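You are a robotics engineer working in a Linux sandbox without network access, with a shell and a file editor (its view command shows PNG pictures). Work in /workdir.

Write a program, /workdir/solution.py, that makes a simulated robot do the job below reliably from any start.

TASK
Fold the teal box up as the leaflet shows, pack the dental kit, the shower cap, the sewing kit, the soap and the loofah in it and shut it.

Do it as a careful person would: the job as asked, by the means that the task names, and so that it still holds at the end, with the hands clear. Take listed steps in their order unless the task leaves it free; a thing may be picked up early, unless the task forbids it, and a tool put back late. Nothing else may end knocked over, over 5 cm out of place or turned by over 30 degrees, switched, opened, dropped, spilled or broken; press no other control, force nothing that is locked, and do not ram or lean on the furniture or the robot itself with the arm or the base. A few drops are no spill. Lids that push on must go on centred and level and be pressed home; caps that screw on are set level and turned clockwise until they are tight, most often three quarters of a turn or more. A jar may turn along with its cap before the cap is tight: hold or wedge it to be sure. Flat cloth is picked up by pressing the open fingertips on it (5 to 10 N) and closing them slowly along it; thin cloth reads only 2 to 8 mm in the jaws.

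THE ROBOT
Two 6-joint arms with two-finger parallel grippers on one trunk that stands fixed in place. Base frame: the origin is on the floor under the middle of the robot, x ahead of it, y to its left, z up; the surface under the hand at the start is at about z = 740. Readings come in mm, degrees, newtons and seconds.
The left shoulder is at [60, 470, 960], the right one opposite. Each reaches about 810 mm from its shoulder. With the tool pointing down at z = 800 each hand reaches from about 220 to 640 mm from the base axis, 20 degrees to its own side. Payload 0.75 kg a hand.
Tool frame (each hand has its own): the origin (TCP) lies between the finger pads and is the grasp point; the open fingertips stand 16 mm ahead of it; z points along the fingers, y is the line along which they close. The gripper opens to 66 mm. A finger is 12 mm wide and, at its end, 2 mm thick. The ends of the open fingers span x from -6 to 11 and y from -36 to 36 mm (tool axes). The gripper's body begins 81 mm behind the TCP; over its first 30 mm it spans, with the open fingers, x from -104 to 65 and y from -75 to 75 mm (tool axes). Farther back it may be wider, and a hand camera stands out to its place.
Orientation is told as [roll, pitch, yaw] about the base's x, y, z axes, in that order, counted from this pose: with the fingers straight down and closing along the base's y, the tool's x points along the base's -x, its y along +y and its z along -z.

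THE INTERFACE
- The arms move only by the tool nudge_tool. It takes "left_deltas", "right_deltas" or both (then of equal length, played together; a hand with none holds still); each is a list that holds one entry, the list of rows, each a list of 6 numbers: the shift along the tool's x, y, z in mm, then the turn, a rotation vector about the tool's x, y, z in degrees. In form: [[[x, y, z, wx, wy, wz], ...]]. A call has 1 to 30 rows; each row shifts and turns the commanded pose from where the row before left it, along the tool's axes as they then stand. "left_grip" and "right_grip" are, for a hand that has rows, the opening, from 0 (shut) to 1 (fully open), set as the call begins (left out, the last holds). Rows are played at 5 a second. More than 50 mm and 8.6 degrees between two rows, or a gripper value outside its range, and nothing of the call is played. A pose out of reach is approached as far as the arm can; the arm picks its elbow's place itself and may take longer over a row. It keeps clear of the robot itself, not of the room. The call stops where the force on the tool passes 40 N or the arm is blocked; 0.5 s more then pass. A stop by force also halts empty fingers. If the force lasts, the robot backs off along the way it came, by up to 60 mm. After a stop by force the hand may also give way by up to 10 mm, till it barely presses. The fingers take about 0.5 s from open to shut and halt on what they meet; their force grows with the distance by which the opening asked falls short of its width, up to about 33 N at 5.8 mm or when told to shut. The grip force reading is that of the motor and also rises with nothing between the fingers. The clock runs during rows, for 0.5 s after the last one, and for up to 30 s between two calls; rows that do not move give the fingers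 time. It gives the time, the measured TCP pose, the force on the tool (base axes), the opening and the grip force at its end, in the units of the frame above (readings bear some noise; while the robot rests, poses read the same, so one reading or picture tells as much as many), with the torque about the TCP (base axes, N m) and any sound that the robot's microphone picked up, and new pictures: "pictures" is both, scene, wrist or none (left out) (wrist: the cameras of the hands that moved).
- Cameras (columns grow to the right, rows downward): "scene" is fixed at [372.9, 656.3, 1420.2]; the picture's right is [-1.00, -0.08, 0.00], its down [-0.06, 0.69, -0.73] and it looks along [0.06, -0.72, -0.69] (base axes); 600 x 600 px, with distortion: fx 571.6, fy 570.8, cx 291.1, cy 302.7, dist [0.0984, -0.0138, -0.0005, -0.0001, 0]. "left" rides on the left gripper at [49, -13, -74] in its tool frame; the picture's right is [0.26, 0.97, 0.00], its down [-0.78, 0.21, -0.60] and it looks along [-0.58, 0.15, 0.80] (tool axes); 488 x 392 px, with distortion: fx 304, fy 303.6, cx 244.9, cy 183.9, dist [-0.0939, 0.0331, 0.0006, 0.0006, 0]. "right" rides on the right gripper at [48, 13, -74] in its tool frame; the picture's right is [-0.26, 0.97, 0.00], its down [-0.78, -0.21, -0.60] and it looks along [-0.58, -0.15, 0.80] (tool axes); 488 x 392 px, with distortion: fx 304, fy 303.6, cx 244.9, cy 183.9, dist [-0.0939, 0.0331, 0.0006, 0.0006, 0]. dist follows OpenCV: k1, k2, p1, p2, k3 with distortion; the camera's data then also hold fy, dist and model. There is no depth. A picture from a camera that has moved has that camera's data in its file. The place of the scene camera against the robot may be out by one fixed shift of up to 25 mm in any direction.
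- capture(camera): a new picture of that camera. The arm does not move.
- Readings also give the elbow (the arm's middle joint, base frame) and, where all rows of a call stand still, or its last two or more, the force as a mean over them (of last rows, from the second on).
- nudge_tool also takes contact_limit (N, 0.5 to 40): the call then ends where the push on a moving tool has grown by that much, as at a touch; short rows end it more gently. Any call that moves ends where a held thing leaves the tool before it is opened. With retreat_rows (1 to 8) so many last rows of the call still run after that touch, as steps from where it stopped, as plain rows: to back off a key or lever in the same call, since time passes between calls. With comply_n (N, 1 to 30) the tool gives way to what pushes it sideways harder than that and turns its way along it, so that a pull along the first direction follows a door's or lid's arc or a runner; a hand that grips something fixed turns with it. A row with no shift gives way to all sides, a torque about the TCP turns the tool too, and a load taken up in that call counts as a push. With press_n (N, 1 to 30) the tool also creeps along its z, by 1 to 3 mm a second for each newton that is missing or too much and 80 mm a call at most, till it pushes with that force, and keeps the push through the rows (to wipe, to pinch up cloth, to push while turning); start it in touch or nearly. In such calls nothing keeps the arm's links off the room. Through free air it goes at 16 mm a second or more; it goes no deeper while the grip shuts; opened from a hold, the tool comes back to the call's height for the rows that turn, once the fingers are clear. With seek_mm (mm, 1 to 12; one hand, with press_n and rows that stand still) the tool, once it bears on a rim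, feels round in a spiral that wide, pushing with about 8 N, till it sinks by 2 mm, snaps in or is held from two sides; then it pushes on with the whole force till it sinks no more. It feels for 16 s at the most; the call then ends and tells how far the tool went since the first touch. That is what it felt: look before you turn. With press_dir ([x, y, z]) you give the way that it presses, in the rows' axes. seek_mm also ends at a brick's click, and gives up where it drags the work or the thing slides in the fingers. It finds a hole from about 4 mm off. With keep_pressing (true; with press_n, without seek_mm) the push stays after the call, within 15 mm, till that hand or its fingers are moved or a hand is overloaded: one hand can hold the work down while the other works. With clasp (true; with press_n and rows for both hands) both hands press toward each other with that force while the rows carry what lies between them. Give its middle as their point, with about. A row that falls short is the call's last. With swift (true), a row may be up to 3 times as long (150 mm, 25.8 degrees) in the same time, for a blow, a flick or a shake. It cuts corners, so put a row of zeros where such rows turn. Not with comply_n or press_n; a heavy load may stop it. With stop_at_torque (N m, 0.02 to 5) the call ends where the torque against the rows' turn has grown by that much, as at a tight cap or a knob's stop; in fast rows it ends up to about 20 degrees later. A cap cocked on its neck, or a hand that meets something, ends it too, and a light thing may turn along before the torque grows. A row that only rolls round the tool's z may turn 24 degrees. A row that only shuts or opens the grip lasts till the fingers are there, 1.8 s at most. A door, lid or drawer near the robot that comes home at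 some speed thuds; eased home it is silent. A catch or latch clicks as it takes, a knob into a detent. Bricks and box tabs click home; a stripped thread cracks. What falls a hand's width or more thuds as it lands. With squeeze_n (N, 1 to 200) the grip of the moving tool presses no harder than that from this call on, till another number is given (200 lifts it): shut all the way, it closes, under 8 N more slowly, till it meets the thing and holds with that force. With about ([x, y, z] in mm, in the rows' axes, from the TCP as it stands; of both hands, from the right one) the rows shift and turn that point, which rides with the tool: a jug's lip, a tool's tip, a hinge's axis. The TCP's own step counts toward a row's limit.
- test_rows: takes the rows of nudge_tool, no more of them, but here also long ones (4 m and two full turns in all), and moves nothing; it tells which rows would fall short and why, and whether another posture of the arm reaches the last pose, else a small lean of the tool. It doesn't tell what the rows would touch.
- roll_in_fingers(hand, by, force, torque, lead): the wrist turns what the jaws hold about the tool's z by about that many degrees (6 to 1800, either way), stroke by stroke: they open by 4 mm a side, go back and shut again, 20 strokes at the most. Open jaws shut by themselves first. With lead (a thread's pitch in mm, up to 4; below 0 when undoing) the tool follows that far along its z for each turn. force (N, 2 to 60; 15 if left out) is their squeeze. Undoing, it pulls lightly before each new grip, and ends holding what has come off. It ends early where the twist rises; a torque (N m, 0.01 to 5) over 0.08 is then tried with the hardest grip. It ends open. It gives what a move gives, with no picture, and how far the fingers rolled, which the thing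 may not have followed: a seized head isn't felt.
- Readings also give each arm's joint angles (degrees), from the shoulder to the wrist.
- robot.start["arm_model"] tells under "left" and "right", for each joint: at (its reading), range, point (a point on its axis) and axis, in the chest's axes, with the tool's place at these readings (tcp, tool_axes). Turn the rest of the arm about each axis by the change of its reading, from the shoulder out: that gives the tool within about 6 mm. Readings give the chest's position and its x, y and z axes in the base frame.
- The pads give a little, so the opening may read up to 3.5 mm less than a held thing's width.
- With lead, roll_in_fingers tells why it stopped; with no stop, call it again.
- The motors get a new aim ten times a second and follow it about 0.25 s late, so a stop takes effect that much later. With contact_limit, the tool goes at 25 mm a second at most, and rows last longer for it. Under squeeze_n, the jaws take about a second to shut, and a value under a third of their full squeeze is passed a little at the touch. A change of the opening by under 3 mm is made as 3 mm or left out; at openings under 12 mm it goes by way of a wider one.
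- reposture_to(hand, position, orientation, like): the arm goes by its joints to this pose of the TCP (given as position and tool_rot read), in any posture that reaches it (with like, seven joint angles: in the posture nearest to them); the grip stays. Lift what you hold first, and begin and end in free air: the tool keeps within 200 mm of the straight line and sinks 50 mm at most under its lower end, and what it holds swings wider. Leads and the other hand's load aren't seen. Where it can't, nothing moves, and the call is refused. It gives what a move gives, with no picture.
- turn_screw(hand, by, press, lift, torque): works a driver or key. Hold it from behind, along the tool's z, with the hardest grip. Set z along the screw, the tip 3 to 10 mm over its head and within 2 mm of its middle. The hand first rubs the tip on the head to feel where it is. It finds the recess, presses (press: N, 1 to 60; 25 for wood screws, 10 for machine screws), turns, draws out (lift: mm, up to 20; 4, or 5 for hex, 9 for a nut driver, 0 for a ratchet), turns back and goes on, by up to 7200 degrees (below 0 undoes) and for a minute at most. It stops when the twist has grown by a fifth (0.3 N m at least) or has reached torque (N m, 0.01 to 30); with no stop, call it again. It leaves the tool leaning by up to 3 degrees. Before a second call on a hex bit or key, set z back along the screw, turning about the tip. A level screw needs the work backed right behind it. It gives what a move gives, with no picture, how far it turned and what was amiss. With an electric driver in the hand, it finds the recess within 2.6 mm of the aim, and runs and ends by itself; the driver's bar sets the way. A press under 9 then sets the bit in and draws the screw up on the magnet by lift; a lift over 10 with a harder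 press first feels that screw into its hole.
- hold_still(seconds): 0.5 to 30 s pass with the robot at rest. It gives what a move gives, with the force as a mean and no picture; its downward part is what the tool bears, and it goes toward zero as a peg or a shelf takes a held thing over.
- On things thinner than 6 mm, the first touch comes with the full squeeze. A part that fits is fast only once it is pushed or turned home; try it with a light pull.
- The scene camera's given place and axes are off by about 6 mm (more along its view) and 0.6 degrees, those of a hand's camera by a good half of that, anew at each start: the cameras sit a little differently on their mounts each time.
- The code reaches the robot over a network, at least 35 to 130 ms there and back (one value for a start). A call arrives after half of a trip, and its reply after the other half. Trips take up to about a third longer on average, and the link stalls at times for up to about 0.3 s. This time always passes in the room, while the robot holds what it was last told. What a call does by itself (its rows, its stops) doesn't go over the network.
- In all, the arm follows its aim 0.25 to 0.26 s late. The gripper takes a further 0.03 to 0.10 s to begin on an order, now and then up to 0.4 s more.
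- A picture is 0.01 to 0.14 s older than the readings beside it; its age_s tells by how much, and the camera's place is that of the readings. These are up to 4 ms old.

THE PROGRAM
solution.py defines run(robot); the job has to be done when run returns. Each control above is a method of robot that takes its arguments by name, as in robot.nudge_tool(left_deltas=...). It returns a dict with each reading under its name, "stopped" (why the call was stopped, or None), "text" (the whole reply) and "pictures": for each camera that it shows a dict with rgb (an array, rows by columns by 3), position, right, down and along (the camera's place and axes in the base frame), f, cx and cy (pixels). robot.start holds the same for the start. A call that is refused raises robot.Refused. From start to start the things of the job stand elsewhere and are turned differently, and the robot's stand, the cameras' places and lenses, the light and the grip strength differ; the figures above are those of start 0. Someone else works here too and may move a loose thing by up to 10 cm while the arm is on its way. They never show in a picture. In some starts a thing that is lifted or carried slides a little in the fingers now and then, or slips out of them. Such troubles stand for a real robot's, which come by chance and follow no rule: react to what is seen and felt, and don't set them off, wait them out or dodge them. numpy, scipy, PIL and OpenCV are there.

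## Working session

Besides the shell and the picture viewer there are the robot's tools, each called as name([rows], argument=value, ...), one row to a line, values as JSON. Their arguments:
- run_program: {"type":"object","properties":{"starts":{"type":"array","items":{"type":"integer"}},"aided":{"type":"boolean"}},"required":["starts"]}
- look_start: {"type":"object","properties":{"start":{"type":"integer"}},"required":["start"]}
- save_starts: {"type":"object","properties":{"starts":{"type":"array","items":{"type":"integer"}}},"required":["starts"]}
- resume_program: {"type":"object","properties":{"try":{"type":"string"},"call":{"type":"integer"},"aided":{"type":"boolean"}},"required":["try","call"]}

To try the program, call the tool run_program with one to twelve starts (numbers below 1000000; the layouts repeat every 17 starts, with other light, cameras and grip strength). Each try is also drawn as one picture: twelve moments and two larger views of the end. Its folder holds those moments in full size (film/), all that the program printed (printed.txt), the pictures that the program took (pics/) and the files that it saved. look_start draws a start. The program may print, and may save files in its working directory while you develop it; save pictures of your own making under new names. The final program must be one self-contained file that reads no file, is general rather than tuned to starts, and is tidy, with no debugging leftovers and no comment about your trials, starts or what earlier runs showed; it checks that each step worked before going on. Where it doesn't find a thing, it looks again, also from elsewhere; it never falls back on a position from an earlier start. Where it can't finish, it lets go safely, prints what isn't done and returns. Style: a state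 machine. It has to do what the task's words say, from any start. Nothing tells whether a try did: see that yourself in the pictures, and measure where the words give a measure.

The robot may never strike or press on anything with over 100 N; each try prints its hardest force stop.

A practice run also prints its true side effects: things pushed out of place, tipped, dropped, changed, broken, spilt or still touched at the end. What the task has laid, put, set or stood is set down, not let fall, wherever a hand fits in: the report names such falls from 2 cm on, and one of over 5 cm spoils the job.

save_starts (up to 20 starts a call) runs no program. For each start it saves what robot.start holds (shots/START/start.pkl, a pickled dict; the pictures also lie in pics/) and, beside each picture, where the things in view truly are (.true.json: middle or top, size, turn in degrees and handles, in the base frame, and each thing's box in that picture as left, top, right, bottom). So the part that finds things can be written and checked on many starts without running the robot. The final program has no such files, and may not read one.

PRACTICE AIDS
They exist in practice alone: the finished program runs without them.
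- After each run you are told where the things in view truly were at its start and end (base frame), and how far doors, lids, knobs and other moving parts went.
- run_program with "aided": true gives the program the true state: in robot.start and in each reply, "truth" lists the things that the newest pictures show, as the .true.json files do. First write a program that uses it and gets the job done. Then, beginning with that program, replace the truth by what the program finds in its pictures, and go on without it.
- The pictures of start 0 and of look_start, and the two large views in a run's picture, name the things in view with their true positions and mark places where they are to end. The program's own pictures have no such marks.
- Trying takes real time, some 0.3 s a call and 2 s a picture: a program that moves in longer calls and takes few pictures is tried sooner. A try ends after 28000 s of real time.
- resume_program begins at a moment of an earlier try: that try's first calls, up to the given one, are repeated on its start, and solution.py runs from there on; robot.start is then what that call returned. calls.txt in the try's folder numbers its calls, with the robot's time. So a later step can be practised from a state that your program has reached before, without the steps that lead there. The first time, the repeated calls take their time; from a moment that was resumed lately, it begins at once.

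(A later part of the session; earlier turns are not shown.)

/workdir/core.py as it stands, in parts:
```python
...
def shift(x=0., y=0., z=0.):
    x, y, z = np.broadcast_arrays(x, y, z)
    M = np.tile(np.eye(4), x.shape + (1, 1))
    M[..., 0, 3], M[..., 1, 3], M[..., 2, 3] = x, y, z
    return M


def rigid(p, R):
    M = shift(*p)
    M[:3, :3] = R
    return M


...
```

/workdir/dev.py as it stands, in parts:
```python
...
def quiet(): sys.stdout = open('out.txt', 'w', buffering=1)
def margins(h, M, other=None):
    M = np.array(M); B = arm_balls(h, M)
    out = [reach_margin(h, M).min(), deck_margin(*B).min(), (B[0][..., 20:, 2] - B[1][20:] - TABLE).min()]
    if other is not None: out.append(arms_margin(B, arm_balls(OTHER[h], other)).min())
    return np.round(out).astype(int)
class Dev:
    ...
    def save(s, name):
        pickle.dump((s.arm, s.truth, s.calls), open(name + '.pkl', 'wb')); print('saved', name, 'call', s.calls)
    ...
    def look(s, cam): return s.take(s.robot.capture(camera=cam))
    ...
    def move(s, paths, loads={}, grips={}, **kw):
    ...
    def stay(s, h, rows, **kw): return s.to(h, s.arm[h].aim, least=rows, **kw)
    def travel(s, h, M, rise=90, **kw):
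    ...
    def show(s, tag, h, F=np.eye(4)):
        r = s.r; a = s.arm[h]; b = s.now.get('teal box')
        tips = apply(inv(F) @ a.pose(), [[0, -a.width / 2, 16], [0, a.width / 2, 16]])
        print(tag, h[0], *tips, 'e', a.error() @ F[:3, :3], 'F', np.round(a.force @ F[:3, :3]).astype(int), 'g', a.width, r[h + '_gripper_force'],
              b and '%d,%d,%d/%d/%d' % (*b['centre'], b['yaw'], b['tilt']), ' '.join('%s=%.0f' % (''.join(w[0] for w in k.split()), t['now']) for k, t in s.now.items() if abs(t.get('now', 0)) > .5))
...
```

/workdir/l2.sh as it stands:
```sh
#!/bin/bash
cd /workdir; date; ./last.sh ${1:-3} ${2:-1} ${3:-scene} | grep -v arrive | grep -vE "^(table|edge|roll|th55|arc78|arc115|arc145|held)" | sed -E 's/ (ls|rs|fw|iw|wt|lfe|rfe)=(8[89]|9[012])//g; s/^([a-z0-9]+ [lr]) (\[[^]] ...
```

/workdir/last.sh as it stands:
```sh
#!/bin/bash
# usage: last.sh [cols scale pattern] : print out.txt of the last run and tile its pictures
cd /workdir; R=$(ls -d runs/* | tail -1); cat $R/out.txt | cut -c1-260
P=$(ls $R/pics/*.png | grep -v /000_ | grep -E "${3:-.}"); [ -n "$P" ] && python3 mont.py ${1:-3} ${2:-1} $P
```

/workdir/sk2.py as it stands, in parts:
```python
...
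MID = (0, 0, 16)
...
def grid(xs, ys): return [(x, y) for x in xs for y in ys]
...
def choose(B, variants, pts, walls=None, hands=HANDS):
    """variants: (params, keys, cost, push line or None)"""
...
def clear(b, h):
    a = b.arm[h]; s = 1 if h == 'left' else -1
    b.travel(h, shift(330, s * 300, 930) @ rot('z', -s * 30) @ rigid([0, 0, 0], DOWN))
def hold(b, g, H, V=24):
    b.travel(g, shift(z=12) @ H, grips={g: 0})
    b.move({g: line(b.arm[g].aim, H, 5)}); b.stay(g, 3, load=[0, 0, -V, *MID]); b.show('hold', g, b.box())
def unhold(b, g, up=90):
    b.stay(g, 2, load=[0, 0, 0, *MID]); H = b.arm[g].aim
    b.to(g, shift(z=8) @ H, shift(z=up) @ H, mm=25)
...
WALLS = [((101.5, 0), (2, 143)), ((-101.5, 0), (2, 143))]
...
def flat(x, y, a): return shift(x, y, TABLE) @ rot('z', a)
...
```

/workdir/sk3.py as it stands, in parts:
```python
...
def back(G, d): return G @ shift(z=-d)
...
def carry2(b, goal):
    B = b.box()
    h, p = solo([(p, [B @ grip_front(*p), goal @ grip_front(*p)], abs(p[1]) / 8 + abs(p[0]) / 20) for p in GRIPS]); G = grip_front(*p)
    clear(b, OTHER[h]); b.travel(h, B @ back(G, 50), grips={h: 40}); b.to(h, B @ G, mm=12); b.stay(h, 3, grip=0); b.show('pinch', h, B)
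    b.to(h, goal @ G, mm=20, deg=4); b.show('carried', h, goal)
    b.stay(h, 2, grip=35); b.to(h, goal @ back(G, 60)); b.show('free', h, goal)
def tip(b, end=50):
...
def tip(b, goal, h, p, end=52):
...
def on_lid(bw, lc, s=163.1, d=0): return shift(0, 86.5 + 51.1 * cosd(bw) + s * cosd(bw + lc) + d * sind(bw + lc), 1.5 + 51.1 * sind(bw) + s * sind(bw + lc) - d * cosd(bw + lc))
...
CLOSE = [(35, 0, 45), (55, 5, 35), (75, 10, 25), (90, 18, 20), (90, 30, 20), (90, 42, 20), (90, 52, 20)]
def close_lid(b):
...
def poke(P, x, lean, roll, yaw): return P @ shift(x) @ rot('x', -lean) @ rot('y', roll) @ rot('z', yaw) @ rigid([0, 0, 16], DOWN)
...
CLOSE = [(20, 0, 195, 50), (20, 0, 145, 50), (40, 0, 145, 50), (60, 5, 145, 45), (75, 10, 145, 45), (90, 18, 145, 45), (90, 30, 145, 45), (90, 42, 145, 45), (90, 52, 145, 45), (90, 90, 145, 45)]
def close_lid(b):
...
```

```bash
cd /workdir && ./l2.sh
```

```text
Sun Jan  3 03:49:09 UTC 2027
solo (25.0, 'right', 21) (0, 0, -1) [ 73 148 140]
pinch r [  1.4 -85.9  28.8] [  1.4 -77.4  28.9] e [ 1.2  1.3 -1.2] F [3 1 3] g 8.5 21.5 422,-116,742/5/0 rbe=76 lbe=76 lf=98 llw=98 rlw=96
carried r [  0.8 -86.3  29.6] [  0.7 -77.8  29.6] e [ 0.6  1.  -0.4] F [-7 -6  0] g 8.5 20.9 398,-28,742/6/0 lf=98 rbe=76 lbe=76 llw=98 rlw=96
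free r [  0.9 -99.6  88.8] [  0.8 -65.1  89. ] e [ 0.7  0.6 -1.1] F [ 0  1 -5] g 34.5 0.0 398,-28,742/6/0 lf=98 rbe=76 lbe=76 llw=98 rlw=96
choose left (0, -1) ((0, -20), 0, 0, 270) margin 40
hold r [  2.8 -21.9   3.9] e [ 2.7 -1.1  0.9] F [ 1  2 25] g 0.0 17.1 398,-27,741/6/0 rbe=76 lbe=76 lf=98
pinch l [  1.1 305.5  16.1] [  1.1 303.3  16.1] e [ 1.   3.7 -1.4] F [-1  4 13] g 2.2 21.0 398,-27,741/6/0 lf=93 rlw=96 llw=98
up l [  1.6 297.9  71.6] [  1.6 295.9  71.5] e [ 1.5  4.6 -1.5] F [-1  3 -4] g 2.0 21.0 398,-27,741/6/0 lf=77 l=8 rlw=96 llw=98
up l [  2.  269.4 127.7] [  2.  267.4 127.4] e [ 1.7  1.2 -0.2] F [ 1  1 -5] g 2.0 21.3 398,-27,741/6/0 lf=60 l=24 rlw=96 rbe=76
up l [ -3.1 228.4 168.1] [ -3.1 226.4 167.6] e [-3.2 -2.  -3.6] F [-5  4 -9] g 2.0 20.6 397,-26,742/7/0 lf=46 l=42 rbe=76 bw=15
up l [ -2.  188.  194.9] [ -2.  186.2 194.2] e [-2.1 -0.2 -6.2] F [ -4   8 -12] g 2.0 20.5 397,-26,745/7/2 lf=39 iw=93 wt=86 l=52 rbe=77 bw=17
back l [ -2.6 269.  118. ] [ -2.6 267.2 117.3] e [-2.7 -0.9 -0.2] F [ 4 -7 -1] g 2.0 21.3 397,-26,741/6/0 lf=75 iw=93 wt=86 l=33 rlw=96 llw=98
free l [ -0.4 272.6 177.8] [  0.2 225.8 159.6] e [-0.3  0.5  0.9] F [ 0  0 -4] g 50.2 0.0 397,-26,741/6/0 iw=93 wt=86 lf=76 rbe=76 lbe=76
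saved raised call 302
(np.float64(4.333333333333333), (-50, 0, 90))
hold r [31.  -1.9  9.6] e [1.9 3.7 4.4] F [-5 -3 24] g 0.0 16.6 398,-25,741/6/0 iw=93 wt=86 rbe=76 lf=76 lbe=76 llw=98 l=18
close l [-42.  291.4  38.7] e [ 7.3 12.7 -2.1] F [-5 20  9] g 0.0 16.2 405,-34,741/8/0 lf=76 iw=93 wt=86 l=16 rbe=76 llw=98 lbe=76
close l [-50.6 238.5 127.4] e [-0.9  0.9  0.9] F [ 0  1 -5] g 0.0 16.9 407,-36,741/9/0 lf=76 iw=93 wt=86 l=40 rbe=76 llw=98 bw=9 lbe=76
close l [-51.1 176.3 178.7] e [-1.5  1.8  2. ] F [ 1 -1 -4] g 0.0 16.7 407,-36,741/9/0 iw=93 wt=86 rbe=76 lbe=76 llw=98 lf=87 l=18
close l [-51.4 116.  195.1] e [-1.7  2.2 -0.1] F [-3  5  1] g 0.0 16.7 407,-36,741/9/0 iw=93 wt=86 rbe=76 lbe=76 llw=98 l=13 lf=87
close l [-52.1  44.5 192.9] e [-2.4  1.5  1.9] F [-5  6  1] g 0.0 16.4 407,-36,741/9/0 iw=93 wt=86 rbe=76 lbe=76 llw=98 l=13 rlw=96
close l [-50.7  16.8 182. ] e [-1.   1.6  3. ] F [-3  7  1] g 0.0 16.2 407,-36,741/9/0 iw=93 wt=86 rbe=76 lbe=76 l=13 rlw=96 llw=98
close l [-50.6  -7.9 165.4] e [-0.9  1.6  4. ] F [-3  7  0] g 0.0 16.4 407,-36,741/9/0 iw=93 wt=86 rbe=76 lbe=76 l=13 rlw=96 llw=98
saved half call 319
close52 l [-49.6 -25.8 147.8] e [0.1 1.2 4.6] F [-3  7  2] g 0.0 16.8 405,-35,741/9/0 wt=86 iw=93 lbe=76 rbe=76 llw=98 l=14
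close60 l [-49.4 -37.2 131.6] e [0.4 1.3 5.1] F [-3  7  2] g 0.0 16.6 405,-35,741/9/0 wt=86 iw=93 lbe=76 rbe=76 llw=98 l=14
close68 l [-48.3 -46.6 114.5] e [1.4 0.9 6. ] F [-3  7  3] g 0.0 16.3 405,-35,741/9/0 wt=86 iw=93 lbe=76 rbe=76 llw=98 l=14
close74 l [-49.  -52.1 100.8] e [0.8 0.5 6.6] F [-3  7  3] g 0.0 16.9 405,-35,741/9/0 wt=86 iw=93 lbe=76 rbe=76 llw=98 l=14
close80 l [-47.4 -55.4  85.6] e [2.3 0.8 6.1] F [-3  6  4] g 0.0 16.6 405,-35,741/9/0 wt=86 iw=93 lbe=76 rbe=76 llw=98 l=14
close85 l [-46.8 -57.8  73.2] e [2.9 0.2 6.3] F [-3  6  4] g 0.0 16.3 405,-35,741/9/0 wt=86 iw=93 lbe=76 rbe=76 llw=98 l=14
close90 l [-47.3 -59.3  60.4] e [ 2.4 -0.6  6.1] F [-3  7  3] g 0.0 16.6 405,-35,741/9/0 wt=86 iw=93 lbe=76 rbe=76 llw=98 l=14
press l [-48.9 -57.9  51.7] e [ 0.9  0.7 -2.5] F [-1  2  4] g 0.0 16.5 405,-35,741/9/0 wt=86 iw=93 lbe=76 rbe=76 llw=98 l=14
press l [-52.4 -51.4  35.6] e [ -2.4   6.8 -18.1] F [ 1 -1  2] g 0.0 17.5 405,-35,741/9/0 wt=86 iw=93 lbe=76 rbe=76 llw=98 l=14
off l [-50.2 -53.   78.4] e [-0.5  3.  -0.8] F [ 2 -4 -5] g 0.0 16.5 405,-35,741/9/0 wt=86 iw=93 lbe=76 rbe=76 llw=98
off l [-50.8  17.6 180.8] e [-1.2  2.4  1.8] F [ 4 -7 -2] g 0.0 16.3 405,-35,741/9/0 wt=86 iw=93 lbe=76 rbe=76 llw=98
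```

```bash
cd /workdir
cat >> sk3.py <<'EOF'
def ear_at(sx, sy, t, f, w=38, r=40): return shift(101.5 * sx, 83 * sy) @ rot('z', t * sx * sy) @ pad(np.eye(4), 0, r * sy, w, point=MID, flip=f)
def ear2(b, sx, sy, start, top=168):
    var = [((f,), [ear_at(sx, sy, t, f) for t in np.linspace(start, top, 7)], 0, (np.array([101.5 * sx, 83 * sy]), (0, 0))) for f in (1, -1)]
    h, (f,), H = choose(b.box(), var, grid((-50, 0, 50), (-50, 0, 50, 170)), WALLS + [((0, -83), (100, 5))])
    clear(b, h); hold(b, OTHER[h], H, 15); B = b.box()
    b.travel(h, B @ ear_at(sx, sy, start, f, 65), grips={h: 30}); b.to(h, B @ ear_at(sx, sy, start, f), mm=12); b.show('at', h, B)
    b.stay(h, 3, grip=0); b.show('pinch', h, B)
    for ts in ((start, 130), (130, 150), (150, top)):
        b.move({h: [B @ ear_at(sx, sy, t, f) for t in np.linspace(*ts, 6)[1:]]}); b.show('twist%d' % ts[1], h, B)
    b.stay(h, 10); b.show('hld', h, B)
    b.move({h: [B @ ear_at(sx, sy, t, f) for t in np.linspace(top, 92, 9)[1:]]}); b.show('back', h, B)
    b.stay(h, 2, grip=30); b.to(h, B @ ear_at(sx, sy, 92, f, 90)); b.show('free', h, B)
    unhold(b, OTHER[h]); clear(b, h)
def wing_grip(a, sx, f, up=0): return shift(0, 86.5, 1.5) @ rot('x', a) @ shift(95 * sx, 150, 28) @ rot('x', -a * .6) @ pad(np.eye(4), 0, 0, up - 8, point=MID, flip=f)
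def raise_lid(b):
    var = [((sx, f), [wing_grip(a, sx, f) for a in (0, 20, 40, 60)], 0, None) for sx in (-1, 1) for f in (1, -1)]
    h, (sx, f), H = choose(b.box(), var, grid((-40, 0, 40), (-50, -20, 10)), WALLS + [((0, -83), (100, 5))])
    clear(b, h); hold(b, OTHER[h], H, 15); B = b.box()
    b.travel(h, B @ wing_grip(0, sx, f, 40), grips={h: 40}); b.to(h, B @ wing_grip(0, sx, f), mm=12); b.stay(h, 3, grip=0); b.show('pinch', h, B)
    for a in (12, 24, 36, 48, 60):
        b.to(h, B @ wing_grip(a, sx, f), mm=15, deg=4); b.show('up', h, B)
    b.to(h, *[B @ wing_grip(a, sx, f) for a in (45, 30)], mm=15, deg=4); b.show('back', h, B)
    b.stay(h, 2, grip=40); b.to(h, B @ wing_grip(30, sx, f, 70)); b.show('free', h, B)
    unhold(b, OTHER[h]); clear(b, h)
CLOSE[:] = [(10, 0, 200, 58), (10, 0, 135, 58), (40, 0, 135, 52), (60, 5, 135, 45), (75, 10, 135, 45), (90, 18, 140, 45), (90, 30, 145, 45), (90, 42, 145, 45), (90, 90, 145, 45)]
EOF
cat > solution.py <<'EOF'
import sys; sys.path.insert(0, '/workdir')
from sk3 import *
def run(robot):
    quiet()
    b = Dev(robot, state=pickle.load(open('/workdir/runs/055_start7/flap.pkl', 'rb')))
    carry2(b, flat(400, -30, 5)); clear(b, 'right'); b.look('scene')
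    ear2(b, 1, 1, 76); ear2(b, -1, 1, 76); b.save('ears')
    raise_lid(b); b.save('raised'); b.look('scene')
    close_lid(b)
EOF
python3 - <<'EOF'
import sys; sys.path.insert(0,'/workdir')
from sk3 import *
B=flat(400,-30,5)
var = [((sx, f), [wing_grip(a, sx, f) for a in (0, 20, 40, 60)], 0, None) for sx in (-1, 1) for f in (1, -1)]
choose(B, var, grid((-40, 0, 40), (-50, -20, 10)), WALLS + [((0, -83), (100, 5))])
for sx in (1,-1):
    var = [((f,), [ear_at(sx, 1, t, f) for t in np.linspace(76, 168, 7)], 0, (np.array([101.5 * sx, 83]), (0, 0))) for f in (1, -1)]
    choose(B, var, grid((-50, 0, 50), (-50, 0, 50, 170)), WALLS + [((0, -83), (100, 5))])
print(wing_grip(60,1,1)[:3])
EOF
```

```text
choose left (-1, -1) ((0, -20), 0, 0, 270) margin 37
choose left (-1,) ((-50, -50), 0, 0, 270) margin -19
choose left (-1,) ((50, -50), 270, 20, 90) margin 23
[[  0.    1.    0.   95. ]
 [  0.9   0.    0.4 134. ]
 [  0.4   0.   -0.9 152.7]]
```

```bash
cd /workdir && python3 - <<'EOF'
import sys; sys.path.insert(0,'/workdir')
from sk3 import *
for B in (flat(385,20,5),flat(390,30,10),flat(400,20,15)):
  for sx in (1,-1):
    var = [((f,), [ear_at(sx, 1, t, f) for t in np.linspace(76, 168, 7)], 0, (np.array([101.5 * sx, 83]), (0, 0))) for f in (1, -1)]
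    choose(B, var, grid((-50, 0, 50), (-50, 0, 50, 170)), WALLS + [((0, -83), (100, 5))])
EOF
sed -i 's/flat(400, -30, 5)/flat(390, 25, 10)/' solution.py
```

```text
choose left (1,) ((-50, 0), 180, 20, 270) margin 24
choose left (-1,) ((50, -50), 270, 20, 90) margin 23
choose left (1,) ((-50, 0), 180, 20, 270) margin 24
choose left (-1,) ((50, -50), 270, 20, 90) margin 23
choose left (1,) ((-50, 0), 180, 20, 270) margin 24
choose left (-1,) ((50, -50), 270, 20, 90) margin 23
```

resume_program(try="runs/055_start7", call=276, aided=true)

```text
start 7: the program ran to its end; ended at 797 s after 91 calls; force stops 0; side effects: welcome flap is still touched; picture: runs/057_start7/film.png
truly, at the start (base frame, mm): teal box middle [379.0, 50.0, 741.0], turned 11.0 degrees; dental kit middle [334.0, -379.0, 758.0], turned 101.0 degrees; teal box inside top [379.0, 52.0, 743.0], turned 11.0 degrees; shower cap middle [424.0, -411.0, 758.0], turned 101.0 degrees; sewing kit middle [406.0, -317.0, 756.0], turned 101.0 degrees; soap middle [510.0, -395.0, 757.0], turned 101.0 degrees; loofah middle [492.0, -300.0, 759.0], turned 101.0 degrees; teal box left front ear middle [277.0, -85.0, 741.0], turned to -0.0 degrees (shut 90.0, open 0.0); teal box left side middle [255.0, 25.0, 741.0], turned to 0.0 degrees (shut 90.0, open 0.0); teal box front wall middle [402.0, -60.0, 741.0], turned to -0.0 degrees (shut 90.0, open 0.0); teal box wall top middle [407.0, -88.0, 741.0], turned to -0.0 degrees (shut 90.0, open 0.0); teal box inner wall middle [413.0, -116.0, 741.0], turned to -0.0 degrees (shut 90.0, open 0.0); teal box left back ear middle [233.0, 135.0, 741.0], turned to 0.0 degrees (shut 90.0, open 0.0); teal box back wall middle [357.0, 160.0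, 741.0], turned to -0.0 degrees (shut 90.0, open 0.0); teal box right front ear middle [526.0, -35.0, 741.0], turned to -0.0 degrees (shut 90.0, open 0.0); teal box right side middle [504.0, 75.0, 741.0], turned to 0.0 degrees (shut 90.0, open 0.0)
truly, at the end (base frame, mm): teal box middle [466.0, -138.0, 741.0], turned 34.0 degrees; dental kit middle [334.0, -380.0, 758.0], turned 101.0 degrees; shower cap middle [424.0, -412.0, 758.0], turned 101.0 degrees; sewing kit middle [406.0, -317.0, 756.0], turned 101.0 degrees; soap middle [510.0, -395.0, 757.0], turned 101.0 degrees; loofah middle [492.0, -301.0, 759.0], turned 101.0 degrees; teal box lid flap middle [363.0, 13.0, 935.0], turned to 79.1 degrees (shut 90.0, open 0.0); teal box lid middle [376.0, -6.0, 851.0], turned to 14.6 degrees (shut 90.0, open 0.0); teal box back wall middle [408.0, -52.0, 760.0], turned to 46.9 degrees (shut 90.0, open 0.0); teal box right lid wing middle [463.0, 35.0, 863.0], turned to 96.1 degrees (shut 90.0, open 0.0); teal box right back ear middle [480.0, -30.0, 766.0], turned to 93.4 degrees (shut 90.0, open 0.0); teal box left lid wing middle [305.0, -74.0, 863.0], turned to 89.6 degrees (shut 90.0, open 0.0); teal box right side middle [550.0, -81.0, 767.0], turned to 91.2 degrees (shut 90.0, open 0.0); teal box left side middle [383.0, -196.0, 767.0], turned to 90.5 degrees (shut 90.0, open 0.0); teal box wall top middle [513.0, -207.0, 793.0], turned to 89.0 degrees (shut 90.0, open 0.0); teal box inner wall middle [511.0, -204.0, 768.0], turned to 90.1 degrees (shut 90.0, open 0.0)
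truly, parts that move: teal box left front ear turns from 90 (shut) to 0 (open) degrees: -0 at the start, -0 to 89.6 on the way, 89.6 at the end; teal box left side turns from 90 (shut) to 0 (open) degrees: 0 at the start, 0 to 91.5 on the way, 90.5 at the end; teal box front wall turns from 90 (shut) to 0 (open) degrees: -0 at the start, -0 to 89.4 on the way, 89.4 at the end; teal box wall top turns from 90 (shut) to 0 (open) degrees: -0 at the start, -0 to 89.8 on the way, 89 at the end; teal box inner wall turns from 90 (shut) to 0 (open) degrees: -0 at the start, -0 to 90.8 on the way, 90.1 at the end; teal box left back ear turns from 90 (shut) to 0 (open) degrees: 0 at the start, 0 to 159.1 on the way, 92.2 at the end; teal box back wall turns from 90 (shut) to 0 (open) degrees: -0 at the start, -0.5 to 90.7 on the way, 46.9 at the end; teal box right front ear turns from 90 (shut) to 0 (open) degrees: -0 at the start, -0 to -0 on the way, -0 at the end
```

```bash
cd /workdir && ./l2.sh
```

```text
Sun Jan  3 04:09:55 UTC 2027
solo (25.0, 'right', 21) (0, 0, -1) [ 51 137 140]
pinch r [  1.7 -85.8  29. ] [  1.7 -77.   29.1] e [ 1.5  1.5 -0.9] F [3 2 4] g 8.8 20.6 421,-116,742/5/0 rbe=76 lbe=76 lf=98 llw=98
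carried r [  0.8 -86.5  31.8] [  0.8 -77.7  31.9] e [0.6 0.9 1.8] F [-8 -7  2] g 8.8 20.6 387,27,744/11/0 lf=97 rbe=76 lbe=76 llw=98 rlw=96
free r [   0.9 -100.    89. ] [  0.8 -65.2  89.1] e [ 0.7  0.4 -0.9] F [ 0  0 -4] g 34.8 0.1 388,28,742/11/0 lf=97 llw=98 rlw=96 rbe=76 lbe=76
choose left (1,) ((-50, 0), 180, 20, 270) margin 24
hold r [-45.3  -2.    4.4] e [ 5.6 -1.4 -0.5] F [-3 -4 21] g 0.0 16.3 389,29,741/11/0 lbe=76 rbe=76 lf=97
at l [60.6 78.  37.9] [ 67.8 107.1  37.6] e [ 1.2  0.1 -0.2] F [ 1 -1  3] g 30.0 0.0 389,29,741/11/0 rbe=76 lbe=76 rlw=96
pinch l [64.4 93.7 36.8] [65.  96.1 36.8] e [ 1.8  2.3 -1.2] F [-1  2  9] g 2.5 20.6 389,29,741/10/0 rbe=80 lbe=76 rlw=96
twist130 l [75.4 62.  37. ] [74.  63.7 37. ] e [ 3.6  5.6 -1. ] F [-8 14  2] g 2.2 20.7 389,29,741/10/0 rbe=133 lbe=76 rlw=96
twist150 l [87.2 53.2 37. ] [85.3 54.2 37. ] e [ 4.5  5.4 -1. ] F [-8 14  2] g 2.2 20.8 390,28,741/10/0 rbe=153 lbe=76 rlw=96
twist168 l [94.7 47.8 37. ] [92.  48.5 37. ] e [-0.   4.2 -1. ] F [-11  17   2] g 2.8 20.4 391,27,741/9/0 rbe=161 lbe=76 rlw=96
hld l [95.  47.5 37. ] [92.1 48.2 36.9] e [ 0.2  3.9 -1. ] F [-10  17   2] g 3.0 21.5 391,27,741/9/0 rbe=162 lbe=76 rlw=96
back l [67.2 81.7 36.1] [67.1 83.7 36.1] e [ 5.3  1.4 -1.9] F [  9 -11  -4] g 2.0 21.1 391,27,741/9/0 rbe=92 lbe=76 rlw=96
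free l [64.2 68.4 88.3] [63.2 98.3 87.9] e [ 1.9  1.9 -1.9] F [ 0  0 -4] g 30.0 0.0 391,27,741/9/0 rbe=92 lbe=76 rlw=96
choose left (-1,) ((50, -50), 270, 20, 90) margin 23
hold r [ 53.3 -34.2   4. ] e [ 2.3  2.4 -0.8] F [ 2  3 19] g 0.0 16.5 393,15,741/8/0 rbe=92 lf=97 lbe=76
at l [-58.6  76.9  38.3] [-65.7 106.   37.7] e [ 0.2 -1.  -0. ] F [ 1 -1  2] g 30.0 0.1 393,15,741/8/0 lbe=76 rbe=92 llw=98
pinch l [-61.   92.9  37. ] [-61.6  95.4  36.9] e [ 1.1  1.6 -1.1] F [-2  4  6] g 2.5 21.7 393,15,741/8/0 lbe=81 rbe=92 llw=98
twist130 l [-70.7  59.7  36.7] [-69.4  61.3  36.7] e [ 0.5  3.3 -1.3] F [-5 14  4] g 2.0 21.0 393,15,741/8/0 lbe=132 rbe=92 llw=98
twist150 l [-81.   51.1  36.8] [-79.3  52.1  36.8] e [ 1.2  3.3 -1.2] F [-4 12  3] g 2.0 21.1 393,15,741/8/0 lbe=150 rbe=92 llw=98
twist168 l [-88.3  47.8  37.2] [-85.4  48.6  37.2] e [ 6.1  4.4 -0.8] F [ 3 -5  0] g 3.0 21.1 393,15,741/8/0 lbe=159 rbe=92 llw=98
hld l [-88.4  47.9  37.2] [-85.5  48.7  37.2] e [ 6.   4.4 -0.8] F [ 3 -5  0] g 3.0 21.1 393,15,741/8/0 lbe=159 rbe=92 llw=98
back l [-60.7  81.4  36.7] [-60.6  83.4  36.7] e [ 0.6  0.8 -1.3] F [ 1 -5 -1] g 2.0 21.1 393,14,741/8/0 lbe=96 rbe=92 llw=98
free l [-59.4  66.8  89. ] [-58.5  96.8  88.7] e [ 2.3  0.3 -1.1] F [ 0  0 -4] g 30.0 0.1 393,14,741/8/0 lbe=92 rbe=92 llw=98
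saved ears call 319
choose left (-1, -1) ((0, -20), 0, 0, 270) margin 22
hold r [  1.9 -17.8   4. ] e [2.7 2.8 1. ] F [ 5  4 22] g 0.0 16.4 393,13,741/8/0 rbe=92 lbe=92 lf=97
pinch l [-94.9 237.2  20.8] [-97.1 237.2  20.8] e [-1.1  0.8 -0.7] F [-5  2 16] g 2.2 21.1 393,13,741/7/0 llw=93 lf=97 rbe=92
up l [-95.5 229.9  50.6] [-97.5 229.9  50.6] e [-1.6  2.  -1.5] F [-1  1 -9] g 2.0 20.9 393,14,741/7/0 llw=90 l=1 lf=97 rbe=92
up l [-95.3 215.3  78.2] [-97.3 215.3  78.2] e [-1.4  1.9 -1.9] F [-4  7 -2] g 2.0 20.5 394,14,741/7/0 llw=90 l=4 lf=97 rbe=92
up l [-95.1 195.3 103.3] [-97.1 195.3 103.2] e [-1.3  2.1 -1.3] F [-4  7 -4] g 2.0 20.5 394,14,741/7/0 llw=90 l=3 lf=97 rbe=92
up l [-94.9 170.8 122.5] [-96.9 170.9 122.5] e [-1.2  2.3 -1.6] F [-5  7 -4] g 2.0 21.0 394,14,741/7/0 llw=90 l=2 lf=97 bw=48
up l [-94.9 144.1 136.3] [-96.9 144.1 136.3] e [-1.   3.7 -1.7] F [-2  9 -5] g 2.0 20.8 394,14,741/7/0 llw=90 l=1 lf=97 bw=60
back l [-95.3 202.1  95.5] [-97.3 202.1  95.5] e [-1.5 -1.7  2.6] F [ 1 -7 -1] g 2.0 21.5 394,14,741/7/0 llw=90 l=8 lf=97 rbe=92
free l [-74.7 191.1 162.2] [-114.7  191.   161.5] e [-0.   1.8  0.5] F [ 1  0 -4] g 40.0 0.0 394,14,741/7/0 rbe=92 lbe=92 llw=90 bw=15
saved raised call 337
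(np.float64(-2.666666666666667), (-50, 0, 90))
hold r [32.7 -3.7  9.7] e [3.7 2.9 4.5] F [-7 -5 23] g 0.0 16.3 395,16,741/7/0 rbe=92 lf=97 bw=15 lbe=92 llw=90 l=-1 rlw=96
close l [-49.2 269.4  32.8] e [ 0.6 -0.4  0.2] F [-3  1  4] g 0.0 16.5 395,16,741/7/0 lf=97 l=-1 llw=90 rbe=92 bw=19 lbe=92 rlw=96
close l [-50.9 231.1 120.8] e [-1.1  1.2  0.6] F [-1  1 -6] g 0.0 16.4 395,16,741/7/0 lf=97 l=4 llw=90 rbe=92 bw=41 lbe=92 rlw=96
close l [-50.9 173.5 168.8] e [-1.1  3.2  1.1] F [ 1  1 -5] g 0.0 16.3 395,16,741/7/0 lf=97 l=9 llw=90 rbe=92 bw=60 lbe=92 rlw=96
close l [-49.7 116.4 184.9] e [-0.   3.5 -0.5] F [-4  5  0] g 0.0 16.2 395,16,741/7/0 lf=97 l=9 llw=90 rbe=92 bw=78 lbe=92 rlw=96
close l [-49.7  48.3 188.4] e [0.1 3.8 2.1] F [-2  5  1] g 0.0 16.5 395,16,741/7/0 lf=97 l=19 llw=90 rbe=92 bw=91 rlw=96 lbe=92
close l [-48.   19.6 180.7] e [1.7 4.4 1.6] F [-4  8  1] g 0.0 16.5 395,16,741/7/0 lf=81 l=30 llw=90 rbe=92 bw=91 rlw=96 lbe=92
close l [-39.5  -2.4 175.2] e [10.   7.3 13.5] F [-7 21 14] g 0.0 16.2 404,8,741/12/0 lf=72 l=34 llw=90 rbe=95 bw=91 rlw=96 lbe=95
saved half call 354
close52 l [-50.3 -24.5 147.7] e [-0.5  2.5  4.5] F [-3  6  2] g 0.0 16.3 461,-138,741/37/0 l=16 lf=79 llw=90 rlw=96 bw=55 rbe=93 lbe=92
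close60 l [-49.4 -36.3 131.4] e [0.4 2.2 4.9] F [-4  7  2] g 0.0 16.4 461,-138,741/37/0 l=16 lf=79 llw=90 rlw=96 bw=56 rbe=93 lbe=92
close68 l [-49.1 -46.5 114.2] e [0.7 1.1 5.7] F [-3  6  3] g 0.0 16.4 461,-138,741/37/0 l=19 llw=90 lf=79 rlw=96 bw=57 rbe=93 lbe=92
close74 l [-48.4 -51.6  99.8] e [1.4 1.1 5.6] F [-3  6  3] g 0.0 16.9 461,-138,741/36/0 l=19 llw=90 rlw=96 bw=57 lf=79 lbe=92 rbe=93
close80 l [-47.7 -55.3  84.6] e [2.1 0.8 5.2] F [-2  7  3] g 0.0 16.7 461,-138,741/36/0 l=18 llw=90 bw=58 rlw=96 lbe=92 lf=79 rbe=93
close85 l [-47.7 -56.7  72.6] e [2.  1.3 5.7] F [-3  6  4] g 0.0 16.0 461,-138,741/36/0 l=17 bw=58 llw=90 lbe=92 rlw=96 lf=79 rbe=93
close90 l [-47.3 -58.1  60.4] e [2.5 0.7 6.1] F [-3  6  3] g 0.0 16.7 462,-138,742/36/0 l=17 bw=58 lbe=92 llw=90 rlw=96 lf=79 rbe=93
press l [-48.3 -56.   51.6] e [ 1.4  2.5 -2.5] F [-1  3  3] g 0.0 16.5 462,-138,741/36/0 bw=57 l=17 lbe=92 rlw=96 llw=90 lf=79 rbe=93
press l [-50.7 -51.4  38.9] e [ -0.8   6.9 -15. ] F [0 0 2] g 0.0 16.1 462,-138,741/36/0 bw=56 l=16 lbe=92 rlw=96 llw=90 rbe=93 lf=79
off l [-50.7 -51.9  78.7] e [-0.8  4.2 -0.6] F [ 1 -3 -5] g 0.0 16.4 465,-138,743/35/1 l=16 llw=90 bw=57 lbe=92 rlw=96 lf=79 rbe=93
off l [-50.5  17.3 181.5] e [-0.7  2.1  2.4] F [ 4 -7 -3] g 0.0 16.2 466,-138,741/34/0 lf=79 l=15 bw=47 rlw=96 rbe=93 lbe=92 llw=90
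```

```bash
cd /workdir
cat >> sk3.py <<'EOF'
def close_lid(b):
    def C(bw, lc, s, l, x, r, y): return poke(on_lid(bw, lc, s, 1.5), x, l, r, y)
    B = b.box(); h = 'left'; g = 'right'
    H = B @ shift(-82, -84, 55) @ rot('y', -45) @ rot('z', 270) @ rigid([0, 0, 16], DOWN); print(margins(g, [H]), H[:3, 0])
    o = max(((min(25, margins(h, [B @ C(*k, *o) for k in CLOSE], H).min()) - abs(o[0]) / 30 - abs(o[1]) / 10, o) for o in itertools.product((-30, 0, 30), (-25, 0, 25), (90, 270)))); print(o); o = o[1]
    clear(b, h); hold(b, g, H, 15); B = b.box()
    b.travel(h, B @ C(*CLOSE[0], *o), grips={h: 0}, rise=200)
    for k in CLOSE[1:-1]:
        b.to(h, B @ C(*k, *o), mm=15, deg=4); b.show('close', h, B)
    for lc in (52, 60):
        b.to(h, B @ C(90, lc, 145, 45, *o), mm=8, deg=4); b.show('close%d' % lc, h, B)
    b.look('scene'); b.stay(g, 2, load=[0, 0, 0, *MID]); b.to(g, shift(z=6) @ back(H, 10), shift(z=15) @ back(H, 80)); b.save('half')
    for lc in (68, 74, 80, 85, 90):
        b.to(h, B @ C(90, lc, 145, 45, *o), mm=8, deg=4); b.show('close%d' % lc, h, B)
    for n in (6, 14):
        b.stay(h, 4, load=[0, 0, -n, *MID]); b.show('press', h, B)
    b.look('scene')
    b.to(h, B @ C(90, 80, 145, 45, *o), load=[0, 0, 0, *MID], mm=8); b.show('off', h, B)
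    b.to(h, B @ C(90, 30, 145, 45, *o)); b.show('off', h, B); b.look('scene')
EOF
cat > solution.py <<'EOF'
import sys; sys.path.insert(0, '/workdir')
from sk3 import *
def run(robot):
    quiet()
    b = Dev(robot, state=pickle.load(open('/workdir/runs/057_start7/raised.pkl', 'rb')))
    close_lid(b)
EOF
python3 - <<'EOF'
import sys; sys.path.insert(0,'/workdir')
from sk3 import *
B=flat(394,14,7)
def C(bw, lc, s, l, x, r, y): return poke(on_lid(bw, lc, s, 1.5), x, l, r, y)
H = B @ shift(-82, -84, 55) @ rot('y', -45) @ rot('z', 270) @ rigid([0, 0, 16], DOWN); print(margins('right', [H]), H[:3, 0])
for o in itertools.product((-30, 0,30), (0,), (90, 270)): print(o, margins('left', [B @ C(*k, *o) for k in CLOSE],H))
EOF
```

```text
[ 66  17 127] [-0.1  1.   0. ]
(-30, 0, 90) [34 60 -1 11]
(-30, 0, 270) [-11  61  87  11]
(0, 0, 90) [43 90 -1 16]
(0, 0, 270) [ 6 90 87 20]
(30, 0, 90) [ 53 119  -1  34]
(30, 0, 270) [ 22 120  87  37]
```

resume_program(try="runs/057_start7", call=337, aided=true)

```text
start 7: the program ran to its end; ended at 800 s after 29 calls; force stops 0; side effects: welcome lid is still touched; picture: runs/058_start7/film.png
truly, at the start (base frame, mm): teal box middle [379.0, 50.0, 741.0], turned 11.0 degrees; dental kit middle [334.0, -379.0, 758.0], turned 101.0 degrees; teal box inside top [379.0, 52.0, 743.0], turned 11.0 degrees; shower cap middle [424.0, -411.0, 758.0], turned 101.0 degrees; sewing kit middle [406.0, -317.0, 756.0], turned 101.0 degrees; soap middle [510.0, -395.0, 757.0], turned 101.0 degrees; loofah middle [492.0, -300.0, 759.0], turned 101.0 degrees; teal box left front ear middle [277.0, -85.0, 741.0], turned to -0.0 degrees (shut 90.0, open 0.0); teal box left side middle [255.0, 25.0, 741.0], turned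 to 0.0 degrees (shut 90.0, open 0.0); teal box front wall middle [402.0, -60.0, 741.0], turned to -0.0 degrees (shut 90.0, open 0.0); teal box wall top middle [407.0, -88.0, 741.0], turned to -0.0 degrees (shut 90.0, open 0.0); teal box inner wall middle [413.0, -116.0, 741.0], turned to -0.0 degrees (shut 90.0, open 0.0); teal box left back ear middle [233.0, 135.0, 741.0], turned to 0.0 degrees (shut 90.0, open 0.0); teal box back wall middle [357.0, 160.0, 741.0], turned to -0.0 degrees (shut 90.0, open 0.0); teal box right front ear middle [526.0, -35.0, 741.0], turned to -0.0 degrees (shut 90.0, open 0.0); teal box right side middle [504.0, 75.0, 741.0], turned to 0.0 degrees (shut 90.0, open 0.0)
truly, at the end (base frame, mm): teal box middle [395.0, 11.0, 741.0], turned 7.0 degrees; dental kit middle [334.0, -379.0, 758.0], turned 101.0 degrees; teal box inside top [395.0, 12.0, 743.0], turned 7.0 degrees; shower cap middle [424.0, -411.0, 758.0], turned 101.0 degrees; sewing kit middle [406.0, -317.0, 756.0], turned 101.0 degrees; soap middle [510.0, -395.0, 757.0], turned 101.0 degrees; loofah middle [492.0, -300.0, 759.0], turned 101.0 degrees; teal box lid flap middle [395.0, 6.0, 907.0], turned to 97.4 degrees (shut 90.0, open 0.0); teal box lid middle [388.0, 68.0, 855.0], turned to 57.2 degrees (shut 90.0, open 0.0); teal box right lid wing middle [484.0, 62.0, 847.0], turned to 96.1 degrees (shut 90.0, open 0.0); teal box left lid wing middle [294.0, 39.0, 847.0], turned to 89.6 degrees (shut 90.0, open 0.0); teal box left side middle [294.0, -2.0, 767.0], turned to 90.5 degrees (shut 90.0, open 0.0); teal box wall top middle [405.0, -72.0, 793.0], turned to 89.2 degrees (shut 90.0, open 0.0); teal box back wall middle [383.0, 106.0, 765.0], turned to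 68.2 degrees (shut 90.0, open 0.0); teal box inner wall middle [405.0, -69.0, 768.0], turned to 90.0 degrees (shut 90.0, open 0.0); teal box front wall middle [406.0, -76.0, 767.0], turned to 89.4 degrees (shut 90.0, open 0.0)
truly, parts that move: teal box left front ear turns from 90 (shut) to 0 (open) degrees: -0 at the start, -0 to -0 on the way, -0 at the end; teal box left side turns from 90 (shut) to 0 (open) degrees: 0 at the start, 0 to 91.5 on the way, 90.5 at the end; teal box front wall turns from 90 (shut) to 0 (open) degrees: -0 at the start, -0 to 89.4 on the way, 89.4 at the end; teal box wall top turns from 90 (shut) to 0 (open) degrees: -0 at the start, -0 to 89.8 on the way, 89.2 at the end; teal box inner wall turns from 90 (shut) to 0 (open) degrees: -0 at the start, -0 to 90.8 on the way, 90 at the end; teal box left back ear turns from 90 (shut) to 0 (open) degrees: 0 at the start, 0 to 159.1 on the way, 92.2 at the end; teal box back wall turns from 90 (shut) to 0 (open) degrees: -0 at the start, -0.5 to 90.6 on the way, 68.2 at the end; teal box right front ear turns from 90 (shut) to 0 (open) degrees: -0 at the start, -0 to -0 on the way, -0 at the end
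```

```bash
cd /workdir && ./l2.sh
```

```text
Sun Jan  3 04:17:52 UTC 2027
[ 66  17 127] [-0.1  1.   0. ]
(np.float64(21.5), (0, 25, 270))
hold r [-80.6 -80.2  55.4] e [1.3 3.5 0.3] F [-2 -5 21] g 0.0 16.7 394,14,741/7/0 lf=97 lbe=92 llw=90 l=-1 rlw=96 bw=15
close l [  1.3 268.7  32.8] e [ 1.1 -1.1  0.4] F [-4  2  4] g 0.0 16.7 394,14,741/7/0 lf=97 rlw=96 llw=90 lbe=92 bw=21 rbe=92
close l [ -0.6 231.2 120.7] e [-0.7  1.3  0.7] F [ 0  0 -5] g 0.0 16.2 394,14,742/7/0 lf=97 l=5 rlw=96 llw=90 lbe=92 bw=42 rbe=92
close l [ -0.3 173.4 168.1] e [-0.5  3.2  0.6] F [ 0  0 -5] g 0.0 16.4 394,14,742/7/0 lf=97 l=9 rlw=96 llw=90 lbe=92 bw=59 rbe=92
close l [ -0.3 115.8 187. ] e [-0.5  3.   1.8] F [-6  6  1] g 0.0 16.4 394,14,742/7/0 lf=97 l=9 rlw=96 llw=90 lbe=92 bw=77 rbe=92
close l [  1.2  47.5 189.8] e [1.  3.  3.6] F [-6  7  1] g 0.0 16.1 394,14,742/7/0 lf=97 l=18 rlw=96 llw=90 lbe=92 bw=91 rbe=92
close l [  2.4  18.  184.1] e [2.1 2.9 5.2] F [-7  7  1] g 0.0 16.0 394,14,742/7/0 lf=97 l=30 rlw=96 llw=90 lbe=92 bw=91 rbe=92
close l [  3.   -6.5 167.2] e [2.7 3.1 5.8] F [-6  8  0] g 0.0 16.1 394,14,742/7/0 lf=97 l=41 llw=90 rlw=96 lbe=92 bw=91
close52 l [  3.3 -24.2 149.8] e [3.  2.8 6.8] F [-6  9  1] g 0.0 16.2 394,14,742/7/0 lf=97 l=51 llw=90 rlw=96 lbe=92 bw=91
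close60 l [  3.6 -36.5 133.5] e [3.3 2.  7.1] F [-6  8  2] g 0.0 16.5 394,14,742/7/0 lf=97 l=59 llw=90 rlw=96 bw=91 lbe=92
saved half call 355
close68 l [  3.2 -46.6 115.4] e [3.  0.9 7.1] F [-6  9  3] g 0.0 16.3 394,13,741/7/0 lf=97 l=67 rlw=96 llw=90 bw=91 rbe=92 lbe=92
close74 l [  3.5 -52.4 101.7] e [3.2 0.2 7.6] F [-7  9  4] g 0.0 16.1 394,12,741/7/0 lf=97 l=73 rlw=96 llw=90 bw=91 rbe=92 lbe=92
close80 l [  3.9 -56.6  88.1] e [ 3.6 -0.3  8.8] F [-6  7  4] g 0.0 15.8 395,11,741/7/0 lf=97 l=79 rlw=96 llw=90 bw=90 rbe=92 lbe=92
close85 l [  3.3 -58.6  74.7] e [ 3.1 -0.6  7.9] F [-7  9  3] g 0.0 16.4 395,11,741/7/0 lf=97 l=84 rlw=96 llw=90 bw=90 rbe=92 lbe=92
close90 l [  3.8 -60.2  62. ] e [ 3.5 -1.5  7.9] F [-7  9  4] g 0.0 15.9 395,11,741/7/0 lf=97 l=89 rlw=96 llw=90 bw=90 rbe=92 lbe=92
press l [  3.8 -58.8  55.3] e [ 3.5 -0.2  1.3] F [-5  6  6] g 0.0 16.5 395,11,741/7/0 lf=98 l=92 rlw=96 llw=90 bw=90 rbe=92 lbe=92
press l [  3.  -59.6  54.8] e [ 2.7 -1.   0.8] F [ 2 -2 14] g 0.0 16.3 395,11,741/7/0 lf=98 l=92 rlw=96 llw=90 bw=90 rbe=92 lbe=92
off l [  1.5 -54.   80.4] e [1.3 2.1 1.2] F [  9 -10  -3] g 0.0 16.2 395,11,741/7/0 lf=97 l=85 rlw=96 llw=90 bw=88
off l [  1.   17.7 180.1] e [0.9 2.5 1.2] F [ 8 -7 -3] g 0.0 16.0 395,11,741/7/0 lf=97 l=57 rlw=96 llw=90 bw=68 rbe=89
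```

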